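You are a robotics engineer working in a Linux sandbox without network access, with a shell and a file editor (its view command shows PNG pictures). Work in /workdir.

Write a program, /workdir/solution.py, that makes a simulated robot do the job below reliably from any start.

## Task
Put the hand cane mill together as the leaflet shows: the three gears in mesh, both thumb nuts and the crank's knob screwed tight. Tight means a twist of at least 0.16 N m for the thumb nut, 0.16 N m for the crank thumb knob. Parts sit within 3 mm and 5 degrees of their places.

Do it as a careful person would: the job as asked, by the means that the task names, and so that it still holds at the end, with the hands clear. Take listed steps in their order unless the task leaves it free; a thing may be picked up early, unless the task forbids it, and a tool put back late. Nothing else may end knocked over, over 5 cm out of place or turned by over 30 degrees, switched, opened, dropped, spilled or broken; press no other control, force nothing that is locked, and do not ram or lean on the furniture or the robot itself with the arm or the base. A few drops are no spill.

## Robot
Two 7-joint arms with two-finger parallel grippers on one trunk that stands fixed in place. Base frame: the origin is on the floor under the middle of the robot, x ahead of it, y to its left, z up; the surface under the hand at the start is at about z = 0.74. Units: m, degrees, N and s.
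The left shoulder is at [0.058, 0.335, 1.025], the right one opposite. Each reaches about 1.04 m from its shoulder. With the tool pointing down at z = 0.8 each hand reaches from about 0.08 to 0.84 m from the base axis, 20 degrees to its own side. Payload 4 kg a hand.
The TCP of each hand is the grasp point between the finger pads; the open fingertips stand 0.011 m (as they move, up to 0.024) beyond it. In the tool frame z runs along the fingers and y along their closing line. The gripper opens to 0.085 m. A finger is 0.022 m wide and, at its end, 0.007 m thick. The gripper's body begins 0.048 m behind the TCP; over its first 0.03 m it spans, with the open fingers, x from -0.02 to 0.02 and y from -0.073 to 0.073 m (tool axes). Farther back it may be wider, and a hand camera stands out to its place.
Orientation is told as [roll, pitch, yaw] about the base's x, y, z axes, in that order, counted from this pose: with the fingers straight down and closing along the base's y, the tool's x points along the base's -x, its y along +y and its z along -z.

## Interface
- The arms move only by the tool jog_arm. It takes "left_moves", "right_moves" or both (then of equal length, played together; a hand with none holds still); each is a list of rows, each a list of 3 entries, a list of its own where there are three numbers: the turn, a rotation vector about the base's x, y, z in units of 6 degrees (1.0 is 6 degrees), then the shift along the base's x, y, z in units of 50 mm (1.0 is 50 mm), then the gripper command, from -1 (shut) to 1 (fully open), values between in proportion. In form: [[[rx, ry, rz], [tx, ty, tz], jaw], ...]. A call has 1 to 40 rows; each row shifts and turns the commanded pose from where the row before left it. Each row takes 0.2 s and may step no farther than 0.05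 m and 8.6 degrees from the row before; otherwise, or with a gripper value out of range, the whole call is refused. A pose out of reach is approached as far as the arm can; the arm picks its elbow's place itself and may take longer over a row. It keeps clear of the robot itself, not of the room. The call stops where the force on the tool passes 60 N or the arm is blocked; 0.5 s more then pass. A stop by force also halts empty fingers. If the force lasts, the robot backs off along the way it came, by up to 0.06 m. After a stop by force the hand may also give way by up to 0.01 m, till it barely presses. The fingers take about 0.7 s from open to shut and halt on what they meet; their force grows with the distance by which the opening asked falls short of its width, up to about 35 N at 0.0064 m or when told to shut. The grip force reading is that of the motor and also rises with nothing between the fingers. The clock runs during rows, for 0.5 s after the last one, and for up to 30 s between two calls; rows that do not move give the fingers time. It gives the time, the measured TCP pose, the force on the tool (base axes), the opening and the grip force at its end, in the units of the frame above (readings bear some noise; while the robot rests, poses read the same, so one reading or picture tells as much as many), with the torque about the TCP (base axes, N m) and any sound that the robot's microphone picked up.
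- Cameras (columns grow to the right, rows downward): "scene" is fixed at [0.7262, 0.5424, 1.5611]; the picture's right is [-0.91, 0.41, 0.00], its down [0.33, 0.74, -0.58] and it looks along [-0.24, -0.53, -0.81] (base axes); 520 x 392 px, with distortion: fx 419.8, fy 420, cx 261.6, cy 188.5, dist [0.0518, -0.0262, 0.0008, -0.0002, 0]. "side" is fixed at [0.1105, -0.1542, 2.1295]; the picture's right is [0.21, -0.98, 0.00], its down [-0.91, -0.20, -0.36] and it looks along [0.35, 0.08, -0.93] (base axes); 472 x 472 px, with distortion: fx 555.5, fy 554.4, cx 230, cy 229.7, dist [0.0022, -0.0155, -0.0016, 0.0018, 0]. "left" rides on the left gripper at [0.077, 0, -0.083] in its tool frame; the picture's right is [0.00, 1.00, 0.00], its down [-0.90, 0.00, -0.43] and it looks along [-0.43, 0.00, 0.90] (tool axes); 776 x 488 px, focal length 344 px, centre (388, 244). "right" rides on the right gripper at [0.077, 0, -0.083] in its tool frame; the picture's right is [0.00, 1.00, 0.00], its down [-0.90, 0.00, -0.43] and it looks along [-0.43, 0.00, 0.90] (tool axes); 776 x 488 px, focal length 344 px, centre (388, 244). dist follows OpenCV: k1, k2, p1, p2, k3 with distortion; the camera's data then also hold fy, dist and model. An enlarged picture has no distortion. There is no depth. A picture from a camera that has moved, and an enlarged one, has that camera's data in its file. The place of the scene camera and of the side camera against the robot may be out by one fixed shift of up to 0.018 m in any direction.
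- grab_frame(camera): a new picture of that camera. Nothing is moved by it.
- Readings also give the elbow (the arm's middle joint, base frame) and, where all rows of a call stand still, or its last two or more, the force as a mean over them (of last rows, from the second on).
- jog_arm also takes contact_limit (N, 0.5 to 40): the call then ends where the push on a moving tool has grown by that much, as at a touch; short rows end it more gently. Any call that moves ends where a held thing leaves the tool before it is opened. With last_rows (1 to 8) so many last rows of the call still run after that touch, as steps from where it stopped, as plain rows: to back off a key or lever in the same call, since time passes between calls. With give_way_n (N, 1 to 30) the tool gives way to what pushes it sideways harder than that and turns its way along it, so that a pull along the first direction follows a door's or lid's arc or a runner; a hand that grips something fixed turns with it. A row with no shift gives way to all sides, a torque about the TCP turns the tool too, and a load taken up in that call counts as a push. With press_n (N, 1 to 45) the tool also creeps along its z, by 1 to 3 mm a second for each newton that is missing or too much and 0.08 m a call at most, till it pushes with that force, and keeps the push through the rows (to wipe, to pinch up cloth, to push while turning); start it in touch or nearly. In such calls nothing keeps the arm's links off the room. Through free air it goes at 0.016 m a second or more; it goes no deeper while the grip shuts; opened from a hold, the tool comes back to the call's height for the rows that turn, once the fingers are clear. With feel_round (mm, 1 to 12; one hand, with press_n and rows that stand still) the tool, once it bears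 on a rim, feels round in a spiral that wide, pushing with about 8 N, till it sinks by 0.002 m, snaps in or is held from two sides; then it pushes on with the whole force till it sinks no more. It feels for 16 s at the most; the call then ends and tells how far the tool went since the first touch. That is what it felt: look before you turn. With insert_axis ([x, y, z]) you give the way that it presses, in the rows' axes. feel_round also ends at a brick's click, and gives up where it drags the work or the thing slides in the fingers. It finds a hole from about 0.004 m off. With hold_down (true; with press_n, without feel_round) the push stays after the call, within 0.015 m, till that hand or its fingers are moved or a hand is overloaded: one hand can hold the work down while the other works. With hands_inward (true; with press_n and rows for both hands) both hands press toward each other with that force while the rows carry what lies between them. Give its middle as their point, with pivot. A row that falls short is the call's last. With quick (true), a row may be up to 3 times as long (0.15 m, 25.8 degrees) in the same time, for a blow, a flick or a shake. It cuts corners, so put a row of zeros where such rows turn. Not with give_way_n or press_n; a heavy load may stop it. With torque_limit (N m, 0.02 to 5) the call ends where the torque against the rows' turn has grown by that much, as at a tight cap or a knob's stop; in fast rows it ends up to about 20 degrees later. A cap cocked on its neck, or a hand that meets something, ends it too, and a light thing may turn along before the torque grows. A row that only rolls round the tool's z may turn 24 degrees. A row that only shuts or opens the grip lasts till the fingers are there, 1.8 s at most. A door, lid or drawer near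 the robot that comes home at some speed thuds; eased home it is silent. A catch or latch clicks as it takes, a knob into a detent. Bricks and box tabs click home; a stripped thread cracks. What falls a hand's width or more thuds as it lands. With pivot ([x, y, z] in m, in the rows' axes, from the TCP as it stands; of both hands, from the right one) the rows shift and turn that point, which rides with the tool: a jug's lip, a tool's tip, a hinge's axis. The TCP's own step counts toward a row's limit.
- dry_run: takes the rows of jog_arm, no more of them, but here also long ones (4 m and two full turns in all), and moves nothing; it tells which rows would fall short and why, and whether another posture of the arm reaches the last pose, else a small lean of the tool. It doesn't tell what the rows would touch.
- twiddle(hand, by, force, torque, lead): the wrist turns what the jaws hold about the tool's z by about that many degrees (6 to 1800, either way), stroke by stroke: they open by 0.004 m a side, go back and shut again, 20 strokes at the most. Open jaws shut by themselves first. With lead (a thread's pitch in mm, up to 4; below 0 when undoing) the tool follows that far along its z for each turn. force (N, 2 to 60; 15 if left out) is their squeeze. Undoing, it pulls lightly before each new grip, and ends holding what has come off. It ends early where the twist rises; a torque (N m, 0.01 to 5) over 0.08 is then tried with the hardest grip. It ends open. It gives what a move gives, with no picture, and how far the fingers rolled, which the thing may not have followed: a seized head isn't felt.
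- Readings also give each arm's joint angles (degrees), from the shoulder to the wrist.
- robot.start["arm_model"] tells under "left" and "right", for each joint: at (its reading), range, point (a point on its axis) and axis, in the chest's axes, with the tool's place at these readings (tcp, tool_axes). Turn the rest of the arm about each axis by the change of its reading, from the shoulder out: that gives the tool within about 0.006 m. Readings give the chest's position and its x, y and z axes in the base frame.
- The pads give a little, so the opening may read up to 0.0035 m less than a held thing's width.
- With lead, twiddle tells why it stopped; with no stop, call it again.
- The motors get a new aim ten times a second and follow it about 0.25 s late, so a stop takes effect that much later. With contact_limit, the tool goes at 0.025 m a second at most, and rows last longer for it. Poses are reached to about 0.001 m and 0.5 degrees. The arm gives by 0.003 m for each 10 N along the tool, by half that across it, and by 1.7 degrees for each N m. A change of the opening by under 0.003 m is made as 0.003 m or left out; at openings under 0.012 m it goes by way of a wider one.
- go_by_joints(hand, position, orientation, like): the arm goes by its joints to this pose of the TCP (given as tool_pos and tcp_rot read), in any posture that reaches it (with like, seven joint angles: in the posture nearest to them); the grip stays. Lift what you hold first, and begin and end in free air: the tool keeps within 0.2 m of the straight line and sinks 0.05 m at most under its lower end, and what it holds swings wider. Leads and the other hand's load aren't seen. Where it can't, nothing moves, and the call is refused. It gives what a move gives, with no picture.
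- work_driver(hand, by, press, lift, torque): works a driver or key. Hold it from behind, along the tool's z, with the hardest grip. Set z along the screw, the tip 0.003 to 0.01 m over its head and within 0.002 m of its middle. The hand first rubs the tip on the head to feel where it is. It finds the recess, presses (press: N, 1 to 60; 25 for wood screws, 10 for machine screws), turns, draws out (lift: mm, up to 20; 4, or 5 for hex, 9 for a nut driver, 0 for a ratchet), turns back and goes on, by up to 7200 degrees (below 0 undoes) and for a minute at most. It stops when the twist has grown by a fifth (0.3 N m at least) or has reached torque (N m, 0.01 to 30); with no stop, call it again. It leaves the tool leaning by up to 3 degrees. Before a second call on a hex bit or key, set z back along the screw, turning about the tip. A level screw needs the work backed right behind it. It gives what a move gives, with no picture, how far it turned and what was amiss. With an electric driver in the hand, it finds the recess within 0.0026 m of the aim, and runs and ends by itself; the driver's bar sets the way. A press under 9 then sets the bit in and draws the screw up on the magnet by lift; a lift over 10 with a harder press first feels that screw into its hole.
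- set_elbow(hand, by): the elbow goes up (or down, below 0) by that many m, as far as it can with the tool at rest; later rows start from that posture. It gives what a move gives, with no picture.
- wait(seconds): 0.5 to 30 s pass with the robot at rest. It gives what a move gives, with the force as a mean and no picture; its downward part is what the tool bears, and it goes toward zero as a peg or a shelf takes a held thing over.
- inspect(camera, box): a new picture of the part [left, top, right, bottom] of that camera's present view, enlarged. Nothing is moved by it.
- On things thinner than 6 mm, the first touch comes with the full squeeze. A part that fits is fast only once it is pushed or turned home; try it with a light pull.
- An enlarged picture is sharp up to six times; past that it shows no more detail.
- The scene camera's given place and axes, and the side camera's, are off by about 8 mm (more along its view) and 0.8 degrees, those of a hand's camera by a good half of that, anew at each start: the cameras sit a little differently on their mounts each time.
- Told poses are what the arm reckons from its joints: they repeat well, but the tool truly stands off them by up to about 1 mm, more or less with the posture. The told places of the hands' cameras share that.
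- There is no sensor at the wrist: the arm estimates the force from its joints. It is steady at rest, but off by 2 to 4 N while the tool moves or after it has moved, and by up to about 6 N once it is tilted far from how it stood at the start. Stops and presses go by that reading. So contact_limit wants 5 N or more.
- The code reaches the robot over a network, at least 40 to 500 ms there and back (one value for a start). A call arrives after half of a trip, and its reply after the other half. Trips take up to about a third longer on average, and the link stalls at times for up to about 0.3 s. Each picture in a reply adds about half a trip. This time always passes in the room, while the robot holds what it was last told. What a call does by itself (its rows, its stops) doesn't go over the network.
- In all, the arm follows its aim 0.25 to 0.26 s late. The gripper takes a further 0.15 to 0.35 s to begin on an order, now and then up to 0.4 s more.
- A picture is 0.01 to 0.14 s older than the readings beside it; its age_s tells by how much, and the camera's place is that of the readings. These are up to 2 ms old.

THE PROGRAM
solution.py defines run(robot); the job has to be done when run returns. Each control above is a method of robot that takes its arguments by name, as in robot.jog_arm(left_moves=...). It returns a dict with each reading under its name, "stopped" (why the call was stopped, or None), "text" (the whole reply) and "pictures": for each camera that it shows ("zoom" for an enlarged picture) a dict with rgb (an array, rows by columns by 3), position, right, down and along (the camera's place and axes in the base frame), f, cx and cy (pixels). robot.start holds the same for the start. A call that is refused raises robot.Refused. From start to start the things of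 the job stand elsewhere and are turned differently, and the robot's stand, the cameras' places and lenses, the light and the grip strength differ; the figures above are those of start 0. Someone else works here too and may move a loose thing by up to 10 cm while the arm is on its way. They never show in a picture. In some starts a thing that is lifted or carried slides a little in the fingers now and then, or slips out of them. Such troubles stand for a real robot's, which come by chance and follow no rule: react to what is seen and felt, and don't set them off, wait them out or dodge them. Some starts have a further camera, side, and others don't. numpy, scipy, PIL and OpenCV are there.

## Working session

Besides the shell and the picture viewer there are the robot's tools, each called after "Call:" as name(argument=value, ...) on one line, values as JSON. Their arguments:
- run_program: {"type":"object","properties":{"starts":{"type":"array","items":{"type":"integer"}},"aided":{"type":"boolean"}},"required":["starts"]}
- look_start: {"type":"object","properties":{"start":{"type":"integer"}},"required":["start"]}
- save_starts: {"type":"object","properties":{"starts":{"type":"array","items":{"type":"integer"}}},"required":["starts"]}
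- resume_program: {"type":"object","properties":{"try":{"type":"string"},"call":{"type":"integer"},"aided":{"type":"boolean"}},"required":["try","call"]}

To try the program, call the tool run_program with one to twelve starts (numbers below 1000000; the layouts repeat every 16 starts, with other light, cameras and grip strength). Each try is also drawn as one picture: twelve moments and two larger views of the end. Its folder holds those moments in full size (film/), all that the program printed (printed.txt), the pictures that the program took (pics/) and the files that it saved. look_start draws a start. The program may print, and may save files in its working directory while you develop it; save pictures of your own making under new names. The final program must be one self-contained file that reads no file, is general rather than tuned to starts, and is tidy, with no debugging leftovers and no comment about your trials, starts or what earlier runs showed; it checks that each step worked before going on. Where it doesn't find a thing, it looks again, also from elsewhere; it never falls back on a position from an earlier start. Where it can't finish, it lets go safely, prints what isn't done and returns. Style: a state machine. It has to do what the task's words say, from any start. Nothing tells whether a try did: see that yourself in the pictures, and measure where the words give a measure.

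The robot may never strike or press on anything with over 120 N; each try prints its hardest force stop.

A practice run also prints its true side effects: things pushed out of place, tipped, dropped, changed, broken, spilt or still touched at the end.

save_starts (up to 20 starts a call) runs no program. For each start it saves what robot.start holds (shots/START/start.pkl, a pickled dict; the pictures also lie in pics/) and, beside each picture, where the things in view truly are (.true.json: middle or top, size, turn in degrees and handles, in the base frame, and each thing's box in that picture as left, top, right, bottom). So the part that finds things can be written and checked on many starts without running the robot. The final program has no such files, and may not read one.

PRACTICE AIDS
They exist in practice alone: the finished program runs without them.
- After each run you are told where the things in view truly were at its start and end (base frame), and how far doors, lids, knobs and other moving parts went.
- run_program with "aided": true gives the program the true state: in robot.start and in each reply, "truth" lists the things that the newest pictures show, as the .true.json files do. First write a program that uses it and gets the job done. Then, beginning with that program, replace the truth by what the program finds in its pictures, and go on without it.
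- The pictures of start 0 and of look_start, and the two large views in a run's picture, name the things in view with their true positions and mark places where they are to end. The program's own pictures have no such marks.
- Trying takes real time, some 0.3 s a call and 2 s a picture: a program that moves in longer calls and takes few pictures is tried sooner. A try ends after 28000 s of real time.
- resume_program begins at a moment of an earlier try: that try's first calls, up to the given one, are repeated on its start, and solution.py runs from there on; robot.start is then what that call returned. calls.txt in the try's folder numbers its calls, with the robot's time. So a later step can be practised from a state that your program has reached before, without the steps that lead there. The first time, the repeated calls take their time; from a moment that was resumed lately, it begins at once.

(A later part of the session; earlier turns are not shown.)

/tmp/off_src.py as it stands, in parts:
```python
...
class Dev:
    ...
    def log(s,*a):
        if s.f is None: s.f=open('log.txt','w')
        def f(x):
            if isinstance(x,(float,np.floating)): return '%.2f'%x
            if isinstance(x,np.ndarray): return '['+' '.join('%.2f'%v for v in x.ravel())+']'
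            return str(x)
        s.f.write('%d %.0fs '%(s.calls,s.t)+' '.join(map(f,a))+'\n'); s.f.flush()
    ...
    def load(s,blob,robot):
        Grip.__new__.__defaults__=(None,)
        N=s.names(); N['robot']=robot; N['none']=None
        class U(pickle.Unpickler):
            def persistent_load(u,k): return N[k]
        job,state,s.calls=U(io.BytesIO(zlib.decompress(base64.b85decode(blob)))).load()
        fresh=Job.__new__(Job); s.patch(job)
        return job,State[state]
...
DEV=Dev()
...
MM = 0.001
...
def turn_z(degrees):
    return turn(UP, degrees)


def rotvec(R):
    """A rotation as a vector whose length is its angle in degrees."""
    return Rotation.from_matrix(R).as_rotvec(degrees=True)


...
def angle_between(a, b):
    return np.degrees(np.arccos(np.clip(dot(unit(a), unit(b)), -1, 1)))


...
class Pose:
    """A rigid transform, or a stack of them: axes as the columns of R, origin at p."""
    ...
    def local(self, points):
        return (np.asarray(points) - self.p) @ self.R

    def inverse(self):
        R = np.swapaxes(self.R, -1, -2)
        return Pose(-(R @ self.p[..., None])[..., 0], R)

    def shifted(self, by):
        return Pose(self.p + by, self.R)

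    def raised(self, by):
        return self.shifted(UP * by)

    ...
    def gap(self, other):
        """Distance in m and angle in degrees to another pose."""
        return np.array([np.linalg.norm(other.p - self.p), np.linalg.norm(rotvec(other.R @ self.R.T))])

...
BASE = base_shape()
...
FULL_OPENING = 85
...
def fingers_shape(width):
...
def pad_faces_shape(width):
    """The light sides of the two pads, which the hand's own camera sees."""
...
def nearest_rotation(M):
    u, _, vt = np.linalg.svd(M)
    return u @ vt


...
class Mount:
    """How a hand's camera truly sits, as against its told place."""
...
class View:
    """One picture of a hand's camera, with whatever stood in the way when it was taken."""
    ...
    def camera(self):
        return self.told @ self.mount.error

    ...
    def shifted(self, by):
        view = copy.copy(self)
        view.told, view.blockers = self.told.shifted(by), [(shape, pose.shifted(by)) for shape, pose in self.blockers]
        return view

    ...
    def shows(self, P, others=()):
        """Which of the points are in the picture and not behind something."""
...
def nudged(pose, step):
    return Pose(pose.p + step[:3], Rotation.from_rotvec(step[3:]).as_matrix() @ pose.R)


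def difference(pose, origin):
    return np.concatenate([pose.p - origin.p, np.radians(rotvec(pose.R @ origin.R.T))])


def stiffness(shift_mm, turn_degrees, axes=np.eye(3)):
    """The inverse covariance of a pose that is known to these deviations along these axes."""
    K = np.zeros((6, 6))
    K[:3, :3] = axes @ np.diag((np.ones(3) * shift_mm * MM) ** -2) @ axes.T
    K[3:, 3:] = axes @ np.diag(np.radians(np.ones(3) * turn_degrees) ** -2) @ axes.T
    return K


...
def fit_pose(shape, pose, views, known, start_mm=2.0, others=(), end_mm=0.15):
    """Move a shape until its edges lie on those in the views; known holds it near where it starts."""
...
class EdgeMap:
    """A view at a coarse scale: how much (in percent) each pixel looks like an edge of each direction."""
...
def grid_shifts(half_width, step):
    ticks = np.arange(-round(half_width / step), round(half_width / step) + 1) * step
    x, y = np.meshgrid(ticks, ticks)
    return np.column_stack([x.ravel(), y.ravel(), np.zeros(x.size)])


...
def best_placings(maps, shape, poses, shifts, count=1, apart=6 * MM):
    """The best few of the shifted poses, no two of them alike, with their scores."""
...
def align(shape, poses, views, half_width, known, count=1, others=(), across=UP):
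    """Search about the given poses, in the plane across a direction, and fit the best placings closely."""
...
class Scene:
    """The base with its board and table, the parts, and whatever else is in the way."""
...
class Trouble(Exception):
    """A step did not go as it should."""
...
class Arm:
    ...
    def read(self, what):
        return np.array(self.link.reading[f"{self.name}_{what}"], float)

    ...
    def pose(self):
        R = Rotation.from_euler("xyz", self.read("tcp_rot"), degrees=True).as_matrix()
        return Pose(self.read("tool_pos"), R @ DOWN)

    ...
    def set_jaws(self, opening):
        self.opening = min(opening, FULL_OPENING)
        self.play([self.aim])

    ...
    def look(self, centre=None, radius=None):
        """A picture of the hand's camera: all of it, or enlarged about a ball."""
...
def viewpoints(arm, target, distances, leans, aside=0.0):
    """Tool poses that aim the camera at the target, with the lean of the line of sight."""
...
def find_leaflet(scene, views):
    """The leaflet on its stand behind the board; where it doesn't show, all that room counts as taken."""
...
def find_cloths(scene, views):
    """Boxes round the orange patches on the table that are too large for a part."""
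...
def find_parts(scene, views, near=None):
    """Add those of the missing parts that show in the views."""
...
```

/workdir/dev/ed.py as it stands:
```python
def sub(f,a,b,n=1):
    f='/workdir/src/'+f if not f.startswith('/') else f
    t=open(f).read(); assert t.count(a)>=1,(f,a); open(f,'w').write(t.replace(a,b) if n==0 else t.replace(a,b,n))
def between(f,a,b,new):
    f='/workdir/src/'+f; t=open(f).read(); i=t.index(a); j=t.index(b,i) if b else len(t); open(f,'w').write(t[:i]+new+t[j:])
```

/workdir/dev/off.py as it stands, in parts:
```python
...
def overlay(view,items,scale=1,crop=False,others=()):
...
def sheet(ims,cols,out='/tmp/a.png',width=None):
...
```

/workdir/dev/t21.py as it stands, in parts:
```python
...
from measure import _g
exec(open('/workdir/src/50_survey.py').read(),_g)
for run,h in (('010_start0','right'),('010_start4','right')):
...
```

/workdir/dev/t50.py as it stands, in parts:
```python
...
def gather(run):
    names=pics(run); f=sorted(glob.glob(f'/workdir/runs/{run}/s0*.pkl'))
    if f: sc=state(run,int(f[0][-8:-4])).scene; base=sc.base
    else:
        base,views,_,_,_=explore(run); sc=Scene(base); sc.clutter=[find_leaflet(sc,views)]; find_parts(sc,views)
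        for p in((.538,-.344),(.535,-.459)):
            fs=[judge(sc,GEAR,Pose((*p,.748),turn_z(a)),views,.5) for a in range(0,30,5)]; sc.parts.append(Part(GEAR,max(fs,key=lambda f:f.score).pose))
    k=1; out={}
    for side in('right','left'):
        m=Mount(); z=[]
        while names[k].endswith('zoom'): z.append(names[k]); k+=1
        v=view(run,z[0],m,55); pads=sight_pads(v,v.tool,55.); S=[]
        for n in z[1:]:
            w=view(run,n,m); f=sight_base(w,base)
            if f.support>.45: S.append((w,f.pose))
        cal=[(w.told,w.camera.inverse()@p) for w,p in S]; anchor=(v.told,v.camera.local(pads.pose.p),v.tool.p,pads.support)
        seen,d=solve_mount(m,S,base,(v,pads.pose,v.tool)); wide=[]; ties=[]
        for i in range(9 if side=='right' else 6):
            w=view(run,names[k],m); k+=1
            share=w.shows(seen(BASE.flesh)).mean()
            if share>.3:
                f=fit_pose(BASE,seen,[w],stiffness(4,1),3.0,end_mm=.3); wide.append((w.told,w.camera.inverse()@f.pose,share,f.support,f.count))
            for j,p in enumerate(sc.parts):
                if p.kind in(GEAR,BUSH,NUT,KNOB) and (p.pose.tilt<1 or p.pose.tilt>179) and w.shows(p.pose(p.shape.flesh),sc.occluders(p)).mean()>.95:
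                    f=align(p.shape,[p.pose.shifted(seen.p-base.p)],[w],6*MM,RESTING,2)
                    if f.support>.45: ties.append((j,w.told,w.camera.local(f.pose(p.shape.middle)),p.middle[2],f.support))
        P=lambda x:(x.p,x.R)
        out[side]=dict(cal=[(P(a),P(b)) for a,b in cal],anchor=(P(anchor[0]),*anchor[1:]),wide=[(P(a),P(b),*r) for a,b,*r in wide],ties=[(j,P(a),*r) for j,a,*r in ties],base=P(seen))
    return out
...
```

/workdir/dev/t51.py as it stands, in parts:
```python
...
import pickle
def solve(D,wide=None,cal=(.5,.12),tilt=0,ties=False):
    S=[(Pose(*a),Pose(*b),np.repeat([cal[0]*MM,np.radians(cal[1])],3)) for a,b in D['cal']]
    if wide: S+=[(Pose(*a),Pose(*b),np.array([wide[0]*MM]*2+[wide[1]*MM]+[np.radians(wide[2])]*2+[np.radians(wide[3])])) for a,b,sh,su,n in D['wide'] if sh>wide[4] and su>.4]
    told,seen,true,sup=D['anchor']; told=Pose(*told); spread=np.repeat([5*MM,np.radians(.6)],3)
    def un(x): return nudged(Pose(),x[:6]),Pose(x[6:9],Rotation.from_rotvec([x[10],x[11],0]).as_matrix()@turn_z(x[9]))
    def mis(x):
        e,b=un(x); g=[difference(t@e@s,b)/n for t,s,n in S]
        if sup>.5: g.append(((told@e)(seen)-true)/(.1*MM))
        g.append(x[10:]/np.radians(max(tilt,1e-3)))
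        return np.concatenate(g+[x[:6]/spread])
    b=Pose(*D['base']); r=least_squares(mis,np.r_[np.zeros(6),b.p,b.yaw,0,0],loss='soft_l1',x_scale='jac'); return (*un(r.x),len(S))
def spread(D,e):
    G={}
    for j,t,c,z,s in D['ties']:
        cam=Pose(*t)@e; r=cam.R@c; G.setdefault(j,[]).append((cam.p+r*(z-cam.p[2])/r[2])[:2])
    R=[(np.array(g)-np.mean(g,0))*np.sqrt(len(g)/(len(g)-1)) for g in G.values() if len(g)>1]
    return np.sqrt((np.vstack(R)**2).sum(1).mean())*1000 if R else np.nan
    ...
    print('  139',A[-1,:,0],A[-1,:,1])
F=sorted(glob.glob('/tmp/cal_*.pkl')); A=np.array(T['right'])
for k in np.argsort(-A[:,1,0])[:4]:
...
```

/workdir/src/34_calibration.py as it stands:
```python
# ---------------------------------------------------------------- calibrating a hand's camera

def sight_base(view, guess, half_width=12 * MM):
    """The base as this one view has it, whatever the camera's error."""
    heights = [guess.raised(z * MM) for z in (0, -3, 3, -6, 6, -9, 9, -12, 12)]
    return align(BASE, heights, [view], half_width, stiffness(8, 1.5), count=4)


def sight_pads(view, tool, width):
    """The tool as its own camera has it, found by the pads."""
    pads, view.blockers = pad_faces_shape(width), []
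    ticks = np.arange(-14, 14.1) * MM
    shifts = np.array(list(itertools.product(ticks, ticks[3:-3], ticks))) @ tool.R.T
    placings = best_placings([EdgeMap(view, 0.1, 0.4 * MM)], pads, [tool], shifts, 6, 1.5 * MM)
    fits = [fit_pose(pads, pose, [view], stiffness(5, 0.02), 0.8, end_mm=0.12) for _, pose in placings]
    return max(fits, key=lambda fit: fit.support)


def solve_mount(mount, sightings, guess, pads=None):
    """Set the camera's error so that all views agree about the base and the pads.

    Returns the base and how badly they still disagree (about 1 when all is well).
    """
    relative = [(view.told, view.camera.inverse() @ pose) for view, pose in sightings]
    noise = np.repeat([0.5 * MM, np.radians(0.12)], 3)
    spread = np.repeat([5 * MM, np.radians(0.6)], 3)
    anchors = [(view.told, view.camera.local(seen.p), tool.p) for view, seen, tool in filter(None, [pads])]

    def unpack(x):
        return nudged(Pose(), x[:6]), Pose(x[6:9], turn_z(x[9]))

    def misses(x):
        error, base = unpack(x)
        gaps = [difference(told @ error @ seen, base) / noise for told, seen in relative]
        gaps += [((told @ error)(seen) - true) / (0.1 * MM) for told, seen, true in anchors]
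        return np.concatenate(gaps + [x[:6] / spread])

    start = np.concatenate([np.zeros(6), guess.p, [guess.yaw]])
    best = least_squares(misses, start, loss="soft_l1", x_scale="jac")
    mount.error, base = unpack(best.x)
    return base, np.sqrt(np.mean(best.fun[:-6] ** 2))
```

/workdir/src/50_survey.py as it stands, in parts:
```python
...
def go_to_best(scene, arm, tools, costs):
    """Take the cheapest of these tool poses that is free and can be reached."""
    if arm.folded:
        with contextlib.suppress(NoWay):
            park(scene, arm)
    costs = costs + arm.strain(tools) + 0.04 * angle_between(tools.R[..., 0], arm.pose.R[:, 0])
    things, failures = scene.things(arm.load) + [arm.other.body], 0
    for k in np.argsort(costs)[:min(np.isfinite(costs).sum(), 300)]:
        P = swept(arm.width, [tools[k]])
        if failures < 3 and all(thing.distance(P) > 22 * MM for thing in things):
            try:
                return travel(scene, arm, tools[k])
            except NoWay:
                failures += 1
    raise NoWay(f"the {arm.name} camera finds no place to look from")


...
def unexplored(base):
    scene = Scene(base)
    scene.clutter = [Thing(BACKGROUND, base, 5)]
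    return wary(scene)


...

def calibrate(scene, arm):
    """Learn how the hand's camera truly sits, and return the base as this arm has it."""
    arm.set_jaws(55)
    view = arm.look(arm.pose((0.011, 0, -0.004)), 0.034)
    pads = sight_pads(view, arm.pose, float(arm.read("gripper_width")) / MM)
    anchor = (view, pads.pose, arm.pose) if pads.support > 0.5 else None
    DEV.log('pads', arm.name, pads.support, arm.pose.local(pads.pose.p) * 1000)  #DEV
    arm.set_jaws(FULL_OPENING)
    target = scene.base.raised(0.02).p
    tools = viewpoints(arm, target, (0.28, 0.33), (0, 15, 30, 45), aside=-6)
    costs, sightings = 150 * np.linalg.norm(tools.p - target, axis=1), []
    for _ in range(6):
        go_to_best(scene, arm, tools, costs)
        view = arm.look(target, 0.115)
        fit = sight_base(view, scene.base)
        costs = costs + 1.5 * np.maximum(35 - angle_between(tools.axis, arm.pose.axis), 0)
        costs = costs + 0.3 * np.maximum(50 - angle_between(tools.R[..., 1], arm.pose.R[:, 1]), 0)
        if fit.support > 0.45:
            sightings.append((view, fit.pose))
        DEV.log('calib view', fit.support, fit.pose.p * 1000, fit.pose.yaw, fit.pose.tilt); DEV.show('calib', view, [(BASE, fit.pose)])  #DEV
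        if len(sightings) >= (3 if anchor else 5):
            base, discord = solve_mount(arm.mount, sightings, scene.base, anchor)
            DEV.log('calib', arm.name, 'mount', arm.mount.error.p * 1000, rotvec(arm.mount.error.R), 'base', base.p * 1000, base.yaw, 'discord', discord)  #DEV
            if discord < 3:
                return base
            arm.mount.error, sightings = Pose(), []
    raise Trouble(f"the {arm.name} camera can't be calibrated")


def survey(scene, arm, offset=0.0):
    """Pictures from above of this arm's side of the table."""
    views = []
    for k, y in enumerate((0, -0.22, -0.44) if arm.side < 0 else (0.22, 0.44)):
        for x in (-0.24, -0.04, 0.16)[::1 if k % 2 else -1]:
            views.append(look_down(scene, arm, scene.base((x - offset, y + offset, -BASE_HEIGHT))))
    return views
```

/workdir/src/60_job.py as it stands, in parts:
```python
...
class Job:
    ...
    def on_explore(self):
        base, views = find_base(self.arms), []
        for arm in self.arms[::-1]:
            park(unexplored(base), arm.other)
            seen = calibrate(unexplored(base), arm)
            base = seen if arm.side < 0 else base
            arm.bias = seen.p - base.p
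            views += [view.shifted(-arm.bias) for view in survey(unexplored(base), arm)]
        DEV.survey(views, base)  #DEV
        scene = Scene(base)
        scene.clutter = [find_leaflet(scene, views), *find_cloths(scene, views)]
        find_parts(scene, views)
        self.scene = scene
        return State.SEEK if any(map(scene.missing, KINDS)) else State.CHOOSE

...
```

View /tmp/a.png

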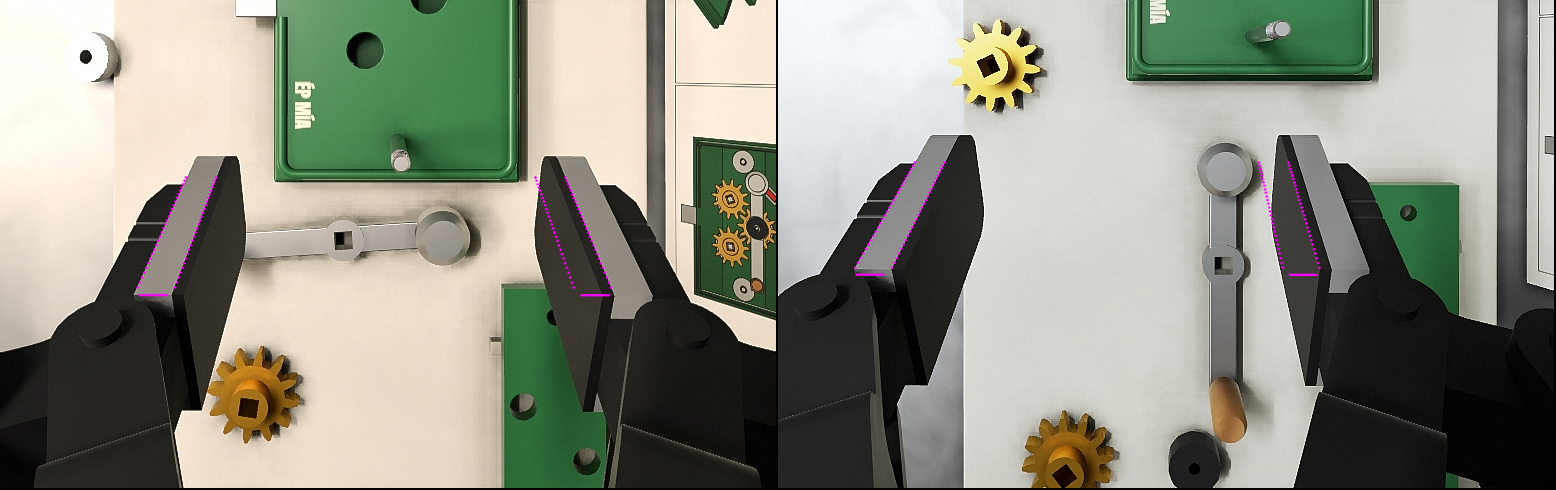

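```bash
cd /workdir/dev; cat > t53.py <<'E'
exec(open('t51.py').read().split("V=dict(old")[0])
for s in('right','left'):
    R=[]
    for f in sorted(glob.glob('/tmp/cal_*.pkl')):
        D=pickle.load(open(f,'rb'))[s]; a=D['anchor']; D0=dict(D,anchor=(*a[:3],0)); row=[]
        for kw in({},dict(wide=(.6,1.5,.6,.2,.5))):
            e,b,n=solve(D0,**kw); miss=(Pose(*a[0])@e)(a[1])-a[2]
            row+=[np.linalg.norm(miss)*1000,b.p[2]*1000-769.6,spread(D,e)]
        R.append(row)
    R=np.array(R); print(s); print(np.sort(R[:,0]).round(1)); print(np.sort(R[:,3]).round(1)); print(R.mean(0),R.std(0))
E
python3 t53.py
```

```text
right
[ 0.3  0.3  0.3  0.3  0.3  0.4  0.4  0.5  0.6  0.7  0.7  0.8  0.8  0.9  0.9  0.9  1.   1.   1.1  1.1  1.1  1.1  1.1  1.1  1.1  1.2  1.2  1.3  1.6  1.9  3.4
  8.9 10.7]
[ 0.1  0.1  0.4  0.4  0.4  0.5  0.6  0.6  0.7  0.7  0.8  0.8  0.8  1.   1.   1.   1.   1.1  1.1  1.2  1.2  1.2  1.3  1.4  1.5  1.6  1.6  1.7  2.   2.   2.4
  8.6 10.6]
[1.485 0.31  0.895 1.555 0.303 0.688] [2.193 0.758 0.508 2.133 0.601 0.377]
left
[0.3 0.4 0.4 0.5 0.5 0.5 0.5 0.6 0.7 0.7 0.7 0.8 0.8 0.9 0.9 1.  1.  1.  1.1 1.1 1.1 1.1 1.1 1.1 1.2 1.2 1.2 1.3 1.5 1.6 1.7 1.8 2.1]
[0.2 0.5 0.6 0.7 0.7 0.7 0.7 0.8 0.8 0.8 0.8 0.9 0.9 0.9 1.  1.1 1.3 1.4 1.4 1.5 1.5 1.5 1.6 1.7 1.7 1.7 2.1 2.2 2.3 2.4 2.7 2.8 3.3]
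[ 0.982 -0.478  0.879  1.371 -0.205  0.721] [0.422 0.669 0.516 0.734 0.779 0.417]
```

```bash
cd /workdir; python3 - <<'E'
import sys; sys.path.insert(0,'dev')
from ed import *
open('src/34_calibration.py','w').write('''# ---------------------------------------------------------------- calibrating a hand's camera

CLOSE_SIGHT = np.repeat([0.5 * MM, np.radians(0.12)], 3)
WIDE_SIGHT = np.concatenate([np.array([0.6, 0.6, 1.5]) * MM, np.radians([0.6, 0.6, 0.2])])
MOUNT_SPREAD = np.repeat([5 * MM, np.radians(0.6)], 3)


def sight_base(view, guess, half_width=12 * MM):
    """The base as this one view has it, whatever the camera's error."""
    heights = [guess.raised(z * MM) for z in (0, -3, 3, -6, 6, -9, 9, -12, 12)]
    return align(BASE, heights, [view], half_width, stiffness(8, 1.5), count=4)


class Calibration:
    """What a camera has seen of the base and of its own pads, which tells how it truly sits."""

    def __init__(self, mount, base):
        self.mount, self.base, self.sightings, self.anchors = mount, base, [], []
        mount.error = Pose()

    def note_base(self, view, fit, noise):
        if fit.support > 0.45:
            self.sightings.append((view.told, view.camera.inverse() @ fit.pose, noise))

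    def note_pads(self, view, tool, width):
        """Find the pads near where the sightings of the base put them."""
        pads, view.blockers = pad_faces_shape(width), []
        shifts = np.array(list(itertools.product(range(-4, 5), repeat=3))) * MM
        placings = best_placings([EdgeMap(view, 0.1, 0.4 * MM)], pads, [tool], shifts, 6, 0.9 * MM)
        fits = [fit_pose(pads, pose, [view], stiffness(5, 0.02), 0.8, end_mm=0.12) for _, pose in placings]
        fit = max(fits, key=lambda fit: fit.support - 30 * tool.gap(fit.pose)[0])
        DEV.log('pads', fit.support, tool.local(fit.pose.p) * 1000)  #DEV
        if fit.support > 0.5 and tool.gap(fit.pose)[0] < 4.5 * MM:
            self.anchors.append((view.told, view.camera.local(fit.pose.p), tool.p))

    def refine(self, views):
        """Take in whole pictures: the base, seen far from their middles, shows how the camera is rolled."""
        for view in views:
            if view.shows(self.base(BASE.flesh)).mean() > 0.5:
                self.note_base(view, fit_pose(BASE, self.base, [view], stiffness(4, 1), 3.0, end_mm=0.3), WIDE_SIGHT)
        self.solve()

    def solve(self):
        """Set the camera's error and the base so that all agrees; return the discord, about 1 when all is well."""
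        def unpack(x):
            return nudged(Pose(), x[:6]), Pose(x[6:9], turn_z(x[9]))

        def misses(x):
            error, base = unpack(x)
            gaps = [difference(told @ error @ seen, base) / noise for told, seen, noise in self.sightings]
            gaps += [((told @ error)(seen) - true) / (0.1 * MM) for told, seen, true in self.anchors]
            return np.concatenate(gaps + [x[:6] / MOUNT_SPREAD])

        start = np.concatenate([np.zeros(6), self.base.p, [self.base.yaw]])
        best = least_squares(misses, start, loss="soft_l1", x_scale="jac")
        self.mount.error, self.base = unpack(best.x)
        DEV.log('calib', len(self.sightings), len(self.anchors), 'mount', self.mount.error.p * 1000, rotvec(self.mount.error.R), 'base', self.base.p * 1000, self.base.yaw, 'discord', np.sqrt(np.mean(best.fun[:-6] ** 2)))  #DEV
        return np.sqrt(np.mean(best.fun[:-6] ** 2))


''')
between('50_survey.py','def calibrate(','def survey(','''def calibrate(scene, arm):
    """Learn how the hand's camera truly sits, from its view of the pads and from views of the base."""
    calibration = Calibration(arm.mount, scene.base)
    arm.set_jaws(55)
    pads = arm.look(arm.pose((0.011, 0, -0.004)), 0.034), arm.pose, float(arm.read("gripper_width")) / MM
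    arm.set_jaws(FULL_OPENING)
    target = scene.base.raised(0.02).p
    tools = viewpoints(arm, target, (0.28, 0.33), (0, 15, 30, 45), aside=-6)
    costs = 150 * np.linalg.norm(tools.p - target, axis=1)
    for _ in range(7):
        go_to_best(scene, arm, tools, costs)
        view = arm.look(target, 0.115)
        calibration.note_base(view, sight_base(view, scene.base), CLOSE_SIGHT)
        costs = costs + 1.5 * np.maximum(35 - angle_between(tools.axis, arm.pose.axis), 0)
        costs = costs + 0.3 * np.maximum(50 - angle_between(tools.R[..., 1], arm.pose.R[:, 1]), 0)
        if len(calibration.sightings) >= 4 and calibration.solve() < 3:
            calibration.note_pads(*pads)
            if (calibration.anchors or len(calibration.sightings) >= 6) and calibration.solve() < 3:
                return calibration
            calibration.anchors.clear()
    raise Trouble(f"the {arm.name} camera can't be calibrated")


''')
sub('60_job.py','''            seen = calibrate(unexplored(base), arm)
            base = seen if arm.side < 0 else base
            arm.bias = seen.p - base.p
            views += [view.shifted(-arm.bias) for view in survey(unexplored(base), arm)]
''','''            calibration = calibrate(unexplored(base), arm)
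            taken = survey(unexplored(calibration.base), arm)
            calibration.refine(taken)
            base = calibration.base if arm.side < 0 else base
            arm.bias = calibration.base.p - base.p
            views += [view.shifted(-arm.bias) for view in taken]
''')
sub('50_survey.py','if failures < 3 and','if failures < 8 and')
E
cat > dev/rp.py <<'E'
# offline replay from the pictures of a run
from off import *
EYE=Pose((0.077,0,-0.083),nearest_rotation(np.column_stack([[0,1,0],[-0.9,0,-0.43],[-0.43,0,0.9]])))
def pics(run):
    fs=[os.path.basename(f)[:-4] for f in glob.glob(f'/workdir/runs/{run}/pics/*.png') if '/000_' not in f]
    return sorted(fs,key=lambda n:int(n.split('_')[0]))
def view(run,name,mount,width=85):
    j=json.load(open(f'/workdir/runs/{run}/pics/{name}.json')); j['rgb']=np.array(Image.open(f'/workdir/runs/{run}/pics/{name}.png').convert('RGB'))
    v=View(j,mount); v.tool=v.told@EYE.inverse(); v.blockers=[(fingers_shape(width),v.tool)]; v.name=name
    return v
def explore(run):
    names=pics(run); v=view(run,names[0],Mount())
    poses=[Pose((.62,-.17,.77),turn_z(yaw)) for yaw in range(-12,12,3)]
    pl=best_placings([EdgeMap(v,0.4,2.5*MM)],BASE,poses,grid_shifts(0.24,0.005),3,0.03)
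    fit=max((sight_base(v,p) for _,p in pl),key=lambda f:f.support); base=Pose((*fit.pose.p[:2],.77),turn_z(fit.pose.yaw))
    k=1; views=[]; mounts={}; bias={}
    for side in('right','left'):
        m=mounts[side]=Mount(); z=[]; c=Calibration(m,base)
        while names[k].endswith('zoom'): z.append(names[k]); k+=1
        for n in z[1:]:
            w=view(run,n,m); c.note_base(w,sight_base(w,base),CLOSE_SIGHT)
        c.solve(); v=view(run,z[0],m,55); c.note_pads(v,v.tool,55.6); c.solve()
        taken=[view(run,n,m) for n in names[k:k+(9 if side=='right' else 6)]]; k+=len(taken); c.refine(taken)
        if side=='right': base=c.base
        bias[side]=c.base.p-base.p; views+=[w.shifted(-bias[side]) for w in taken]
    return base,views,mounts,bias,names[k:]
if __name__=='__main__':
  for run in sys.argv[2:]:
    print(run); base,views,mounts,bias,rest=explore(run)
    if sys.argv[1]=='find':
        scene=Scene(base); scene.clutter=[find_leaflet(scene,views),*find_cloths(scene,views)]
        find_parts(scene,views)
        sheet([overlay(v,[(t.shape,t.pose) for t in scene.parts+scene.clutter]) for v in views],4,width=1800)
E
cd dev; (python3 rp.py find 024_start139 | grep -v search) & (python3 rp.py cal 022_start99 020_start95 $(cd ../runs; ls -d 024*) > /tmp/cal.txt); wait; grep -E "^02|pads|calib [5-9] " /tmp/cal.txt | sed 's/^0 0s //; s/mount.*base//' | paste - - - - - | cut -c1-250
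```

```text
024_start139
0 0s calib 3 0 mount [-5.60 -1.15 6.25] [0.07 -0.43 -0.65] base [629.37 -181.92 770.07] 0.68 discord 1.06
0 0s pads 0.77 [0.02 0.55 -0.12]
0 0s calib 3 1 mount [-6.41 -1.20 6.38] [0.05 -0.32 -0.78] base [629.28 -181.90 769.93] 0.79 discord 1.05
0 0s calib 7 1 mount [-5.89 -1.32 6.39] [0.03 -0.35 -0.04] base [629.43 -181.72 769.82] 0.09 discord 0.96
0 0s calib 3 0 mount [-4.21 -1.17 4.41] [0.13 0.15 0.01] base [628.22 -180.31 769.84] 0.09 discord 0.95
0 0s pads 0.89 [0.64 0.15 0.09]
0 0s calib 3 1 mount [-4.40 -0.44 4.57] [0.20 0.14 -0.08] base [628.09 -180.14 769.55] 0.18 discord 0.91
0 0s calib 6 1 mount [-4.34 -0.40 4.55] [0.23 0.14 -0.03] base [628.12 -180.27 769.52] 0.17 discord 2.71
0 0s leaflet 0.82 [161.37 -0.69 -28.26] -0.02
0 0s cloth [-47.50 -527.50] 185.00 195.00 90.00
0 0s found mill bridge 0.65 [719.80 -447.06 761.14] tilt 0.23
0 0s found brass gear 0.47 [538.56 -345.99 758.48] tilt 0.07
0 0s found brass gear 0.44 [535.64 -460.97 758.54] tilt 0.10
0 0s found brass gear 0.44 [448.09 -444.12 756.25] tilt 11.82
0 0s found cane guide 0.65 [619.53 18.76 779.06] tilt 0.13
0 0s found bronze bush 0.73 [543.00 209.04 757.68] tilt 0.03
0 0s found bronze bush 0.65 [461.50 194.89 757.74] tilt 0.07
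0 0s found bronze bush 0.50 [449.10 -147.40 751.00] tilt 70.00
0 0s found spacer sleeve 0.84 [621.49 197.16 783.43] tilt 0.29
0 0s found spacer sleeve 0.79 [722.53 51.31 783.60] tilt 0.23
0 0s found short roller 0.55 [745.33 -50.57 803.90] tilt 0.45
0 0s found long roller 0.54 [718.09 123.27 815.34] tilt 0.08
0 0s found short roller 0.50 [732.23 274.72 761.86] tilt 89.97
0 0s found mill crank 0.61 [614.62 -401.42 775.88] tilt 0.13
0 0s found crank thumb knob 0.50 [638.95 -521.07 763.19] tilt 179.87
0 0s found thumb nut 0.63 [532.29 -0.79 754.90] tilt 0.27
0 0s found thumb nut 0.57 [465.37 -91.89 754.54] tilt 0.21
022_start99	pads 0.72 [-1.05 0.01 -0.17]	calib 7 1  [627.60 -130.96 769.77] -0.02 discord 0.57	pads 0.81 [-0.62 0.16 0.87]	calib 6 1  [627.81 -130.01 770.41] 0.02 discord 0.89
020_start95	pads 0.72 [-0.45 -0.03 1.12]	calib 8 1  [676.94 -80.68 770.18] -0.01 discord 0.53	pads 0.81 [0.08 0.02 -0.53]	calib 5 1  [677.82 -78.95 769.16] 0.11 discord 0.39
024_start128	pads 0.76 [-0.46 0.26 -0.22]	calib 8 1  [677.17 -130.48 769.46] 0.04 discord 0.74	pads 0.76 [-0.71 0.23 0.52]	calib 5 1  [677.45 -129.85 770.48] 0.12 discord 2.53
024_start129	pads 0.76 [-1.49 -0.38 2.27]	calib 7 1  [729.83 -128.20 769.28] 0.04 discord 1.17	pads 0.79 [-0.56 -0.00 0.58]	024_start130
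pads 0.75 [-0.21 -0.16 0.84]	calib 8 1  [628.60 -178.38 770.14] -0.10 discord 2.03	pads 0.83 [-0.54 0.10 0.81]	calib 6 1  [628.21 -179.80 769.30] -0.04 discord 1.06	024_start132
pads 0.76 [-0.24 -0.05 0.74]	calib 8 1  [629.73 -179.71 769.96] 0.09 discord 1.72	pads 0.84 [0.75 0.28 0.83]	calib 6 1  [627.38 -179.95 769.58] -0.01 discord 2.58	024_start133
pads 0.75 [-0.04 -0.06 -0.21]	calib 7 1  [628.87 -180.90 769.88] 0.06 discord 0.51	pads 0.88 [0.50 0.09 -0.84]	calib 6 1  [627.14 -179.29 768.99] 0.16 discord 1.78	024_start136
pads 0.76 [-0.04 -0.40 0.06]	calib 7 1  [629.47 -180.17 770.03] 0.00 discord 0.60	pads 0.86 [0.10 0.12 0.35]	calib 6 1  [627.63 -180.12 769.32] 0.09 discord 2.55	024_start138
pads 0.83 [-0.18 0.05 0.69]	calib 8 1  [676.60 -129.87 770.70] 0.06 discord 1.09	pads 0.74 [-0.74 -0.01 0.04]	calib 5 1  [677.41 -129.76 769.96] -0.04 discord 0.59	024_start139
pads 0.77 [0.02 0.55 -0.12]	calib 7 1  [629.43 -181.72 769.82] 0.09 discord 0.96	pads 0.89 [0.64 0.15 0.09]	calib 6 1  [628.12 -180.27 769.52] 0.17 discord 2.71	024_start141
pads 0.70 [0.34 -0.02 -0.67]	calib 7 1  [627.81 -178.71 770.29] 0.01 discord 0.59	pads 0.81 [-0.19 0.33 0.65]	calib 6 1  [628.29 -180.86 770.79] 0.02 discord 2.42	024_start142
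pads 0.73 [-0.17 -0.08 0.25]	calib 7 1  [628.72 -179.04 769.49] 0.02 discord 0.44	pads 0.75 [-0.32 0.42 0.13]	calib 6 1  [628.37 -179.09 769.45] 0.09 discord 1.08	024_start143
pads 0.77 [-0.97 -0.50 1.52]	calib 8 1  [677.73 -80.79 770.59] 0.00 discord 0.76	pads 0.87 [0.08 0.25 1.07]	calib 5 1  [677.17 -79.46 769.37] 0.22 discord 2.70	
```

```bash
cd /workdir/dev; cat > t54.py <<'E'
from rp import *
import rp
DEV.log=lambda *a:None
old=Calibration.refine; ims=[]
def refine(s,views):
    old(s,views)
    for t,seen,n in s.sightings:
        d=difference(t@s.mount.error@seen,s.base); print('   ',(d[:3]*1000).round(1),np.degrees(d[3:]).round(2),'wide' if n is WIDE_SIGHT else '')
        if np.abs(d/n).max()>6: ims.append(overlay(next(v for v in views if v.told is t),[(BASE,t@s.mount.error@seen)]))
    print()
Calibration.refine=refine
for run in('024_start139','024_start130','024_start143'): explore(run)
sheet(ims,2)
E
python3 t54.py
```

```text
    [-0.  -0.   0.1] [-0.08 -0.34 -0.08] 
    [0.2 0.  0.3] [-0.03 -0.45  0.08] 
    [-0.5 -0.4 -0.1] [-0.18 -0.3   0.03] 
    [ 0.1 -0.3 -0.7] [ 0.24 -0.39 -0.07] wide
    [ 0.5  0.3 -0.9] [-0.21 -0.63 -0.1 ] wide
    [-0.1  0.2 -0.3] [-0.03 -0.91 -0.03] wide
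    [ 0.1  0.4 -0.6] [-0.15 -0.38  0.11] wide

    [0.  0.1 0.2] [-0.04 -0.28  0.02] 
    [-0.2  0.  -0.3] [-0.27 -0.14 -0.13] 
    [0.2 0.2 0.2] [ 0.02 -0.24 -0.  ] 
    [-5.1 -6.7 -8.4] [-1.56  0.55  0.39] wide
    [-0.1  1.5  2.3] [0.12 0.4  0.35] wide
    [ 2.1 -0.5 -1.1] [-0.39  0.71 -0.26] wide

    [-0.5  0.   0.1] [ 0.06  0.   -0.04] 
    [ 0.3 -0.   0. ] [ 0.1  -0.06  0.01] 
    [-0.2  0.2  0.1] [ 0.14 -0.02 -0.  ] 
    [-0.1  0.  -0.2] [ 0.05 -0.28 -0.08] wide
    [-0.2 -0.2 -0.6] [-0.04 -0.15 -0.09] wide
    [ 0.2 -0.1 -0.4] [ 0.12 -0.55 -0.02] wide
    [ 5.5  4.8 -8.1] [1.47 0.78 0.7 ] wide
    [-0.1 -1.1  1.1] [-0.19 -0.02  0.07] wide

    [0.4 0.4 0.7] [ 0.1  -0.07 -0.01] 
    [-0.2 -0.   0.4] [-0.04  0.1  -0.07] 
    [-0.5  0.  -1.1] [-0.34  0.28  0.06] 
    [-1.  -0.  -0.8] [-0.01  0.09  0.04] wide
    [ 0.3  0.2 -0.6] [-0.39  0.1   0.06] wide
    [ 1.2 -1.3 -2.1] [ 0.1   1.11 -0.05] wide

    [-0.2  0.2  0.2] [ 0.07  0.05 -0.02] 
    [-0.3  0.   0.2] [ 0.11 -0.15  0.08] 
    [ 0.1 -0.5  0. ] [-0.08 -0.17 -0.01] 
    [ 0.  -0.2 -0.4] [ 0.28 -0.16 -0.09] wide
    [ 0.2  0.  -1.2] [-0.4  -0.39 -0.16] wide
    [ 0.1  0.  -0.3] [-0.04 -0.67  0.02] wide
    [ 0.6  2.  -3.2] [ 0.05 -0.07  0.03] wide
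    [-0.1 -0.3 -0.8] [-0.14 -0.17  0.06] wide

    [0.4 0.2 0.3] [-0.   -0.16 -0.05] 
    [-0.4 -0.4 -0.1] [-0.27 -0.03 -0.2 ] 
    [ 0.5  0.2 -0.2] [-0.12 -0.06  0.03] 
    [-4.6 -6.3 -8.1] [-1.44  0.47  0.26] wide
    [0.1 1.9 2.6] [0.27 0.62 0.35] wide
```

View /tmp/a.png

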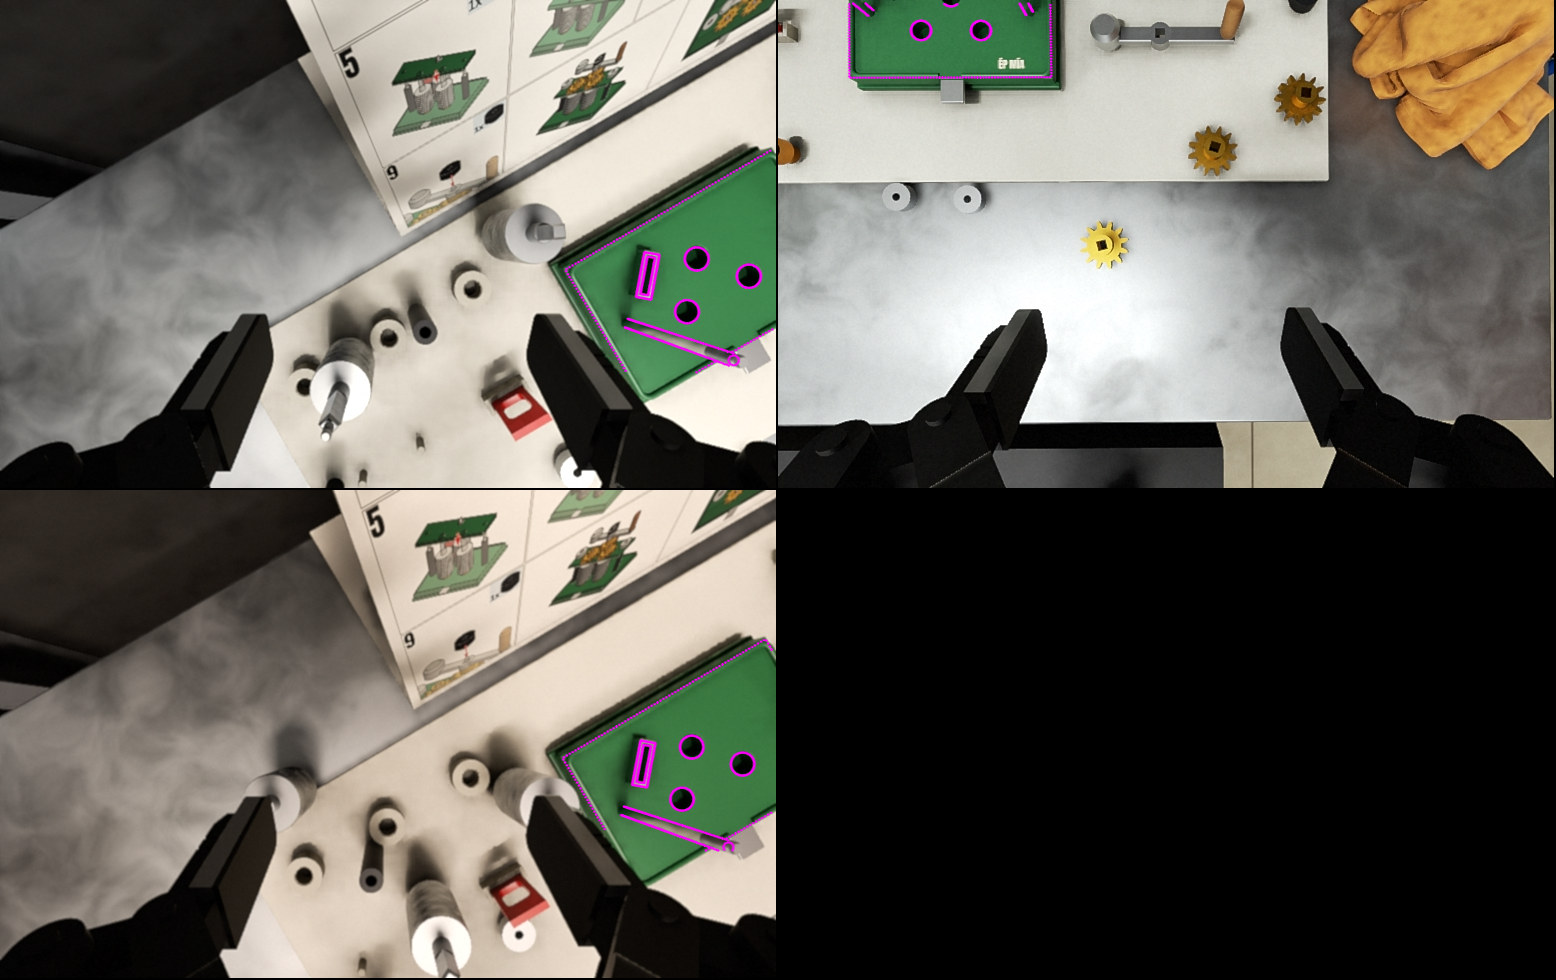

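```bash
cd /workdir/dev; python3 - <<'E'
from ed import *
sub('34_calibration.py','''        for view in views:
            if view.shows(self.base(BASE.flesh)).mean() > 0.5:
                self.note_base(view, fit_pose(BASE, self.base, [view], stiffness(4, 1), 3.0, end_mm=0.3), WIDE_SIGHT)
''','''        level = stiffness((4, 4, 0.05), (0.01, 0.01, 1))
        for view in views:
            if view.shows(self.base(BASE.flesh)).mean() > 0.5:
                self.note_base(view, fit_pose(BASE, self.base, [view], level, 3.0, end_mm=0.3), WIDE_SIGHT)
''')
sub('34_calibration.py','np.array([0.6, 0.6, 1.5]) * MM, np.radians([0.6, 0.6, 0.2])','np.array([0.6, 0.6, 3]) * MM, np.radians([2, 2, 0.2])')
sub('/workdir/dev/t50.py',"v=view(run,z[0],m,55); pads=sight_pads(v,v.tool,55.); S=[]","S=[]; c=Calibration(m,base)")
sub('/workdir/dev/t50.py',"cal=[(w.told,w.camera.inverse()@p) for w,p in S]; anchor=(v.told,v.camera.local(pads.pose.p),v.tool.p,pads.support)\n        seen,d=solve_mount(m,S,base,(v,pads.pose,v.tool)); wide=[]; ties=[]",
 "cal=[(w.told,w.camera.inverse()@p) for w,p in S]; c.sightings=[(a,b,CLOSE_SIGHT) for a,b in cal]; c.solve(); v=view(run,z[0],m,55); c.note_pads(v,v.tool,55.6); c.solve(); anchor=(*c.anchors[0],1); seen=c.base; wide=[]; ties=[]; wide2=[]")
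sub('/workdir/dev/t50.py',"            for j,p in enumerate","                f=fit_pose(BASE,seen,[w],stiffness((4,4,.05),(.01,.01,1)),3.0,end_mm=.3); wide2.append((w.told,w.camera.inverse()@f.pose,share,f.support,f.count))\n            for j,p in enumerate")
sub('/workdir/dev/t50.py',"ties=[(j,P(a)","wide2=[(P(a),P(b),*r) for a,b,*r in wide2],ties=[(j,P(a)")
sub('/workdir/dev/t50.py',"        for p in((.538","        for p in() and ((.538")
sub('/workdir/dev/t51.py',"def solve(D,wide=None,","def solve(D,wide=None,key='wide',")
sub('/workdir/dev/t51.py',"in D['wide'] if sh","in D[key] if sh")
t=open('t51.py').read(); i=t.index('V=dict(old'); j=t.index('\n',i)
open('t51.py','w').write(t[:i]+"V=dict(old={},wide=dict(wide=(.6,1.5,.6,.2,.5)),level=dict(key='wide2',wide=(.6,3,2,.2,.5)),level3=dict(key='wide2',wide=(.6,3,2,.2,.3)),leveltilt=dict(key='wide2',wide=(.6,3,2,.2,.5),tilt=.15),tight=dict(key='wide2',wide=(.4,3,2,.1,.5)))"+t[j:t.index('F=sorted')])
E
cd ../runs; A=$(ls -d 022* 020_start8[1-5]); B="$(ls -d 019* 020_start9* ) 024_start139"; cd ../dev; (python3 t50.py $A) & (python3 t50.py $B); wait; python3 t51.py
```

```text
['old', 'wide', 'level', 'level3', 'leveltilt', 'tight']
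right spread mean [0.874 0.608 0.591 0.574 0.598 0.582] max [2.147 1.793 1.793 1.792 1.786 1.791]
  yaw mean [0.118 0.031 0.051 0.053 0.041 0.051] sd [0.21  0.054 0.054 0.061 0.052 0.052] n [3.03  7.182 7.152 7.909 7.152 7.152]
x [-0.536 -0.427 -0.517 -0.507 -0.479 -0.503] sd [1.053 1.089 1.086 1.092 1.106 1.102]
y [-0.613 -0.556 -0.686 -0.677 -0.709 -0.712] sd [1.    0.984 1.003 1.011 1.004 1.009]
z [0.386 0.245 0.381 0.382 0.388 0.382] sd [0.489 0.491 0.491 0.491 0.493 0.493]
  139 [2.147 0.48  0.535 0.486 0.508 0.533] [0.794 0.088 0.122 0.116 0.07  0.101]
left spread mean [0.813 0.642 0.614 0.601 0.646 0.597] max [2.485 1.788 1.343 1.343 1.536 1.341]
  yaw mean [-0.02   0.058  0.014  0.016  0.004  0.031] sd [0.184 0.1   0.07  0.069 0.066 0.066] n [3.    5.667 5.667 5.97  5.667 5.667]
x [-0.624 -0.544 -0.591 -0.583 -0.594 -0.574] sd [0.61  0.632 0.643 0.653 0.642 0.651]
y [-0.088 -0.316 -0.096 -0.102 -0.137 -0.109] sd [0.496 0.493 0.519 0.516 0.584 0.551]
z [0.186 0.07  0.198 0.198 0.209 0.207] sd [0.509 0.478 0.499 0.499 0.508 0.494]
  139 [0.748 0.629 0.475 0.475 0.634 0.493] [0.184 0.17  0.039 0.039 0.04  0.051]
```

```bash
cd /workdir/dev; grep -n "def crank_shape" -A22 ../src/20_shapes.py; grep -n "def guide_shape" -A16 ../src/20_shapes.py;  grep -n "def bridge_shape" -A14 ../src/20_shapes.py; grep -n "BRIDGE_TOP\|RAIL_TOPS\|attitudes(" ../src/*.py
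```

```text
135:def crank_shape():
136-    s = Shape(1.2)
137-    s.rod(12, 0, 12)
138-    s.rectangle((-5.27, 5.27), (-5.27, 5.27), 12)
139-    s.voids.append(Block((-5.27, 5.27), (-5.27, 5.27), (-0.05, 12.05)))
140-    s.solids.append(Block((-8, 8), (-81, 57), (4, 10.7)))
141-    for x, z in itertools.product((-8, 8), (4, 10.7)):
142-        s.line((x, -81, z), (x, -10, z))
143-        s.line((x, 10, z), (x, 43, z))
144-    s.rod(9, 14, 53, HANDLE, rings=())
145-    s.solids.append(Rod(7, 10, 56, HANDLE))
146-    s.ring(7, 56, HANDLE)
147-    s.rod(15.5, 6, 21.3, COUNTERWEIGHT)
148-    s.solids.append(Rod(11, 21.3, 26.4, COUNTERWEIGHT))
149-    s.ring(11, 26.4, COUNTERWEIGHT)
150-    return s
151-
152-
153-def board_shape():
154-    s = Shape(5.0)
155-    s.block((-170.3, 149.2), (-399.5, 399.5), (-30, -22))
156-    return s
157-
28:def guide_shape():
29-    s = Shape(1.0)
30-    s.block((-16, 16), (-3, 3), (0, 62))
31-    s.spacing = 0.2
32-    for x, z in itertools.product((-16, 16), (0, 62)):
33-        s.line((x, -2.5, z), (x, 2.5, z))
34-    s.spacing = 1.0
35-    s.voids.append(Block((-10.5, 10.5), (-3.1, 3.1), (21.3, 46.3)))
36-    for y in (-3, 3):
37-        for x in (-10.5, 10.5):
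38-            s.line((x, y, 25), (x, y, 42.5))
39-        for z in (21.3, 46.3):
40-            s.line((-6.5, y, z), (6.5, y, z))
41-    return s
42-
43-
44-def bush_shape():
92:def bridge_shape():
93-    s = Shape(2.0)
94-    s.block((-29, 29), (-98, 98), (0, 10))
95-    s.spacing = 1.2
96-    for at in HOLES:
97-        s.bore(7.7, 0, 10, at)
98-    for at in STUDS:
99-        s.bore(4.7, 0, 10, at)
100-    return s
101-
102-
103-def thumb_shape(radius, collar_radius, collar_top, top, bore):
104-    s = Shape(1.0)
105-    s.rod(radius, collar_top, top)
106-    s.rod(collar_radius, 0, collar_top, rings=(0,))
../src/40_scene.py:8:RAIL_TOPS = Top(-14, (55, 125), (-329, -201))
../src/40_scene.py:10:BRIDGE_TOP = Top(80, (-29, 29), (-98, 98))
../src/40_scene.py:88:        tops = [TABLE_TOP, BOARD_TOP, RAIL_TOPS, BASE_TOP]
../src/40_scene.py:89:        return tops + [BRIDGE_TOP for part in self.seated() if part.kind is BRIDGE]
../src/44_planning.py:286:    rests = [attitudes(kind, tilt)[0].spun(spin) for tilt in kind.looks.rests
../src/48_finding.py:14:def attitudes(kind, tilt):
../src/48_finding.py:42:            poses = attitudes(kind, tilt)
```

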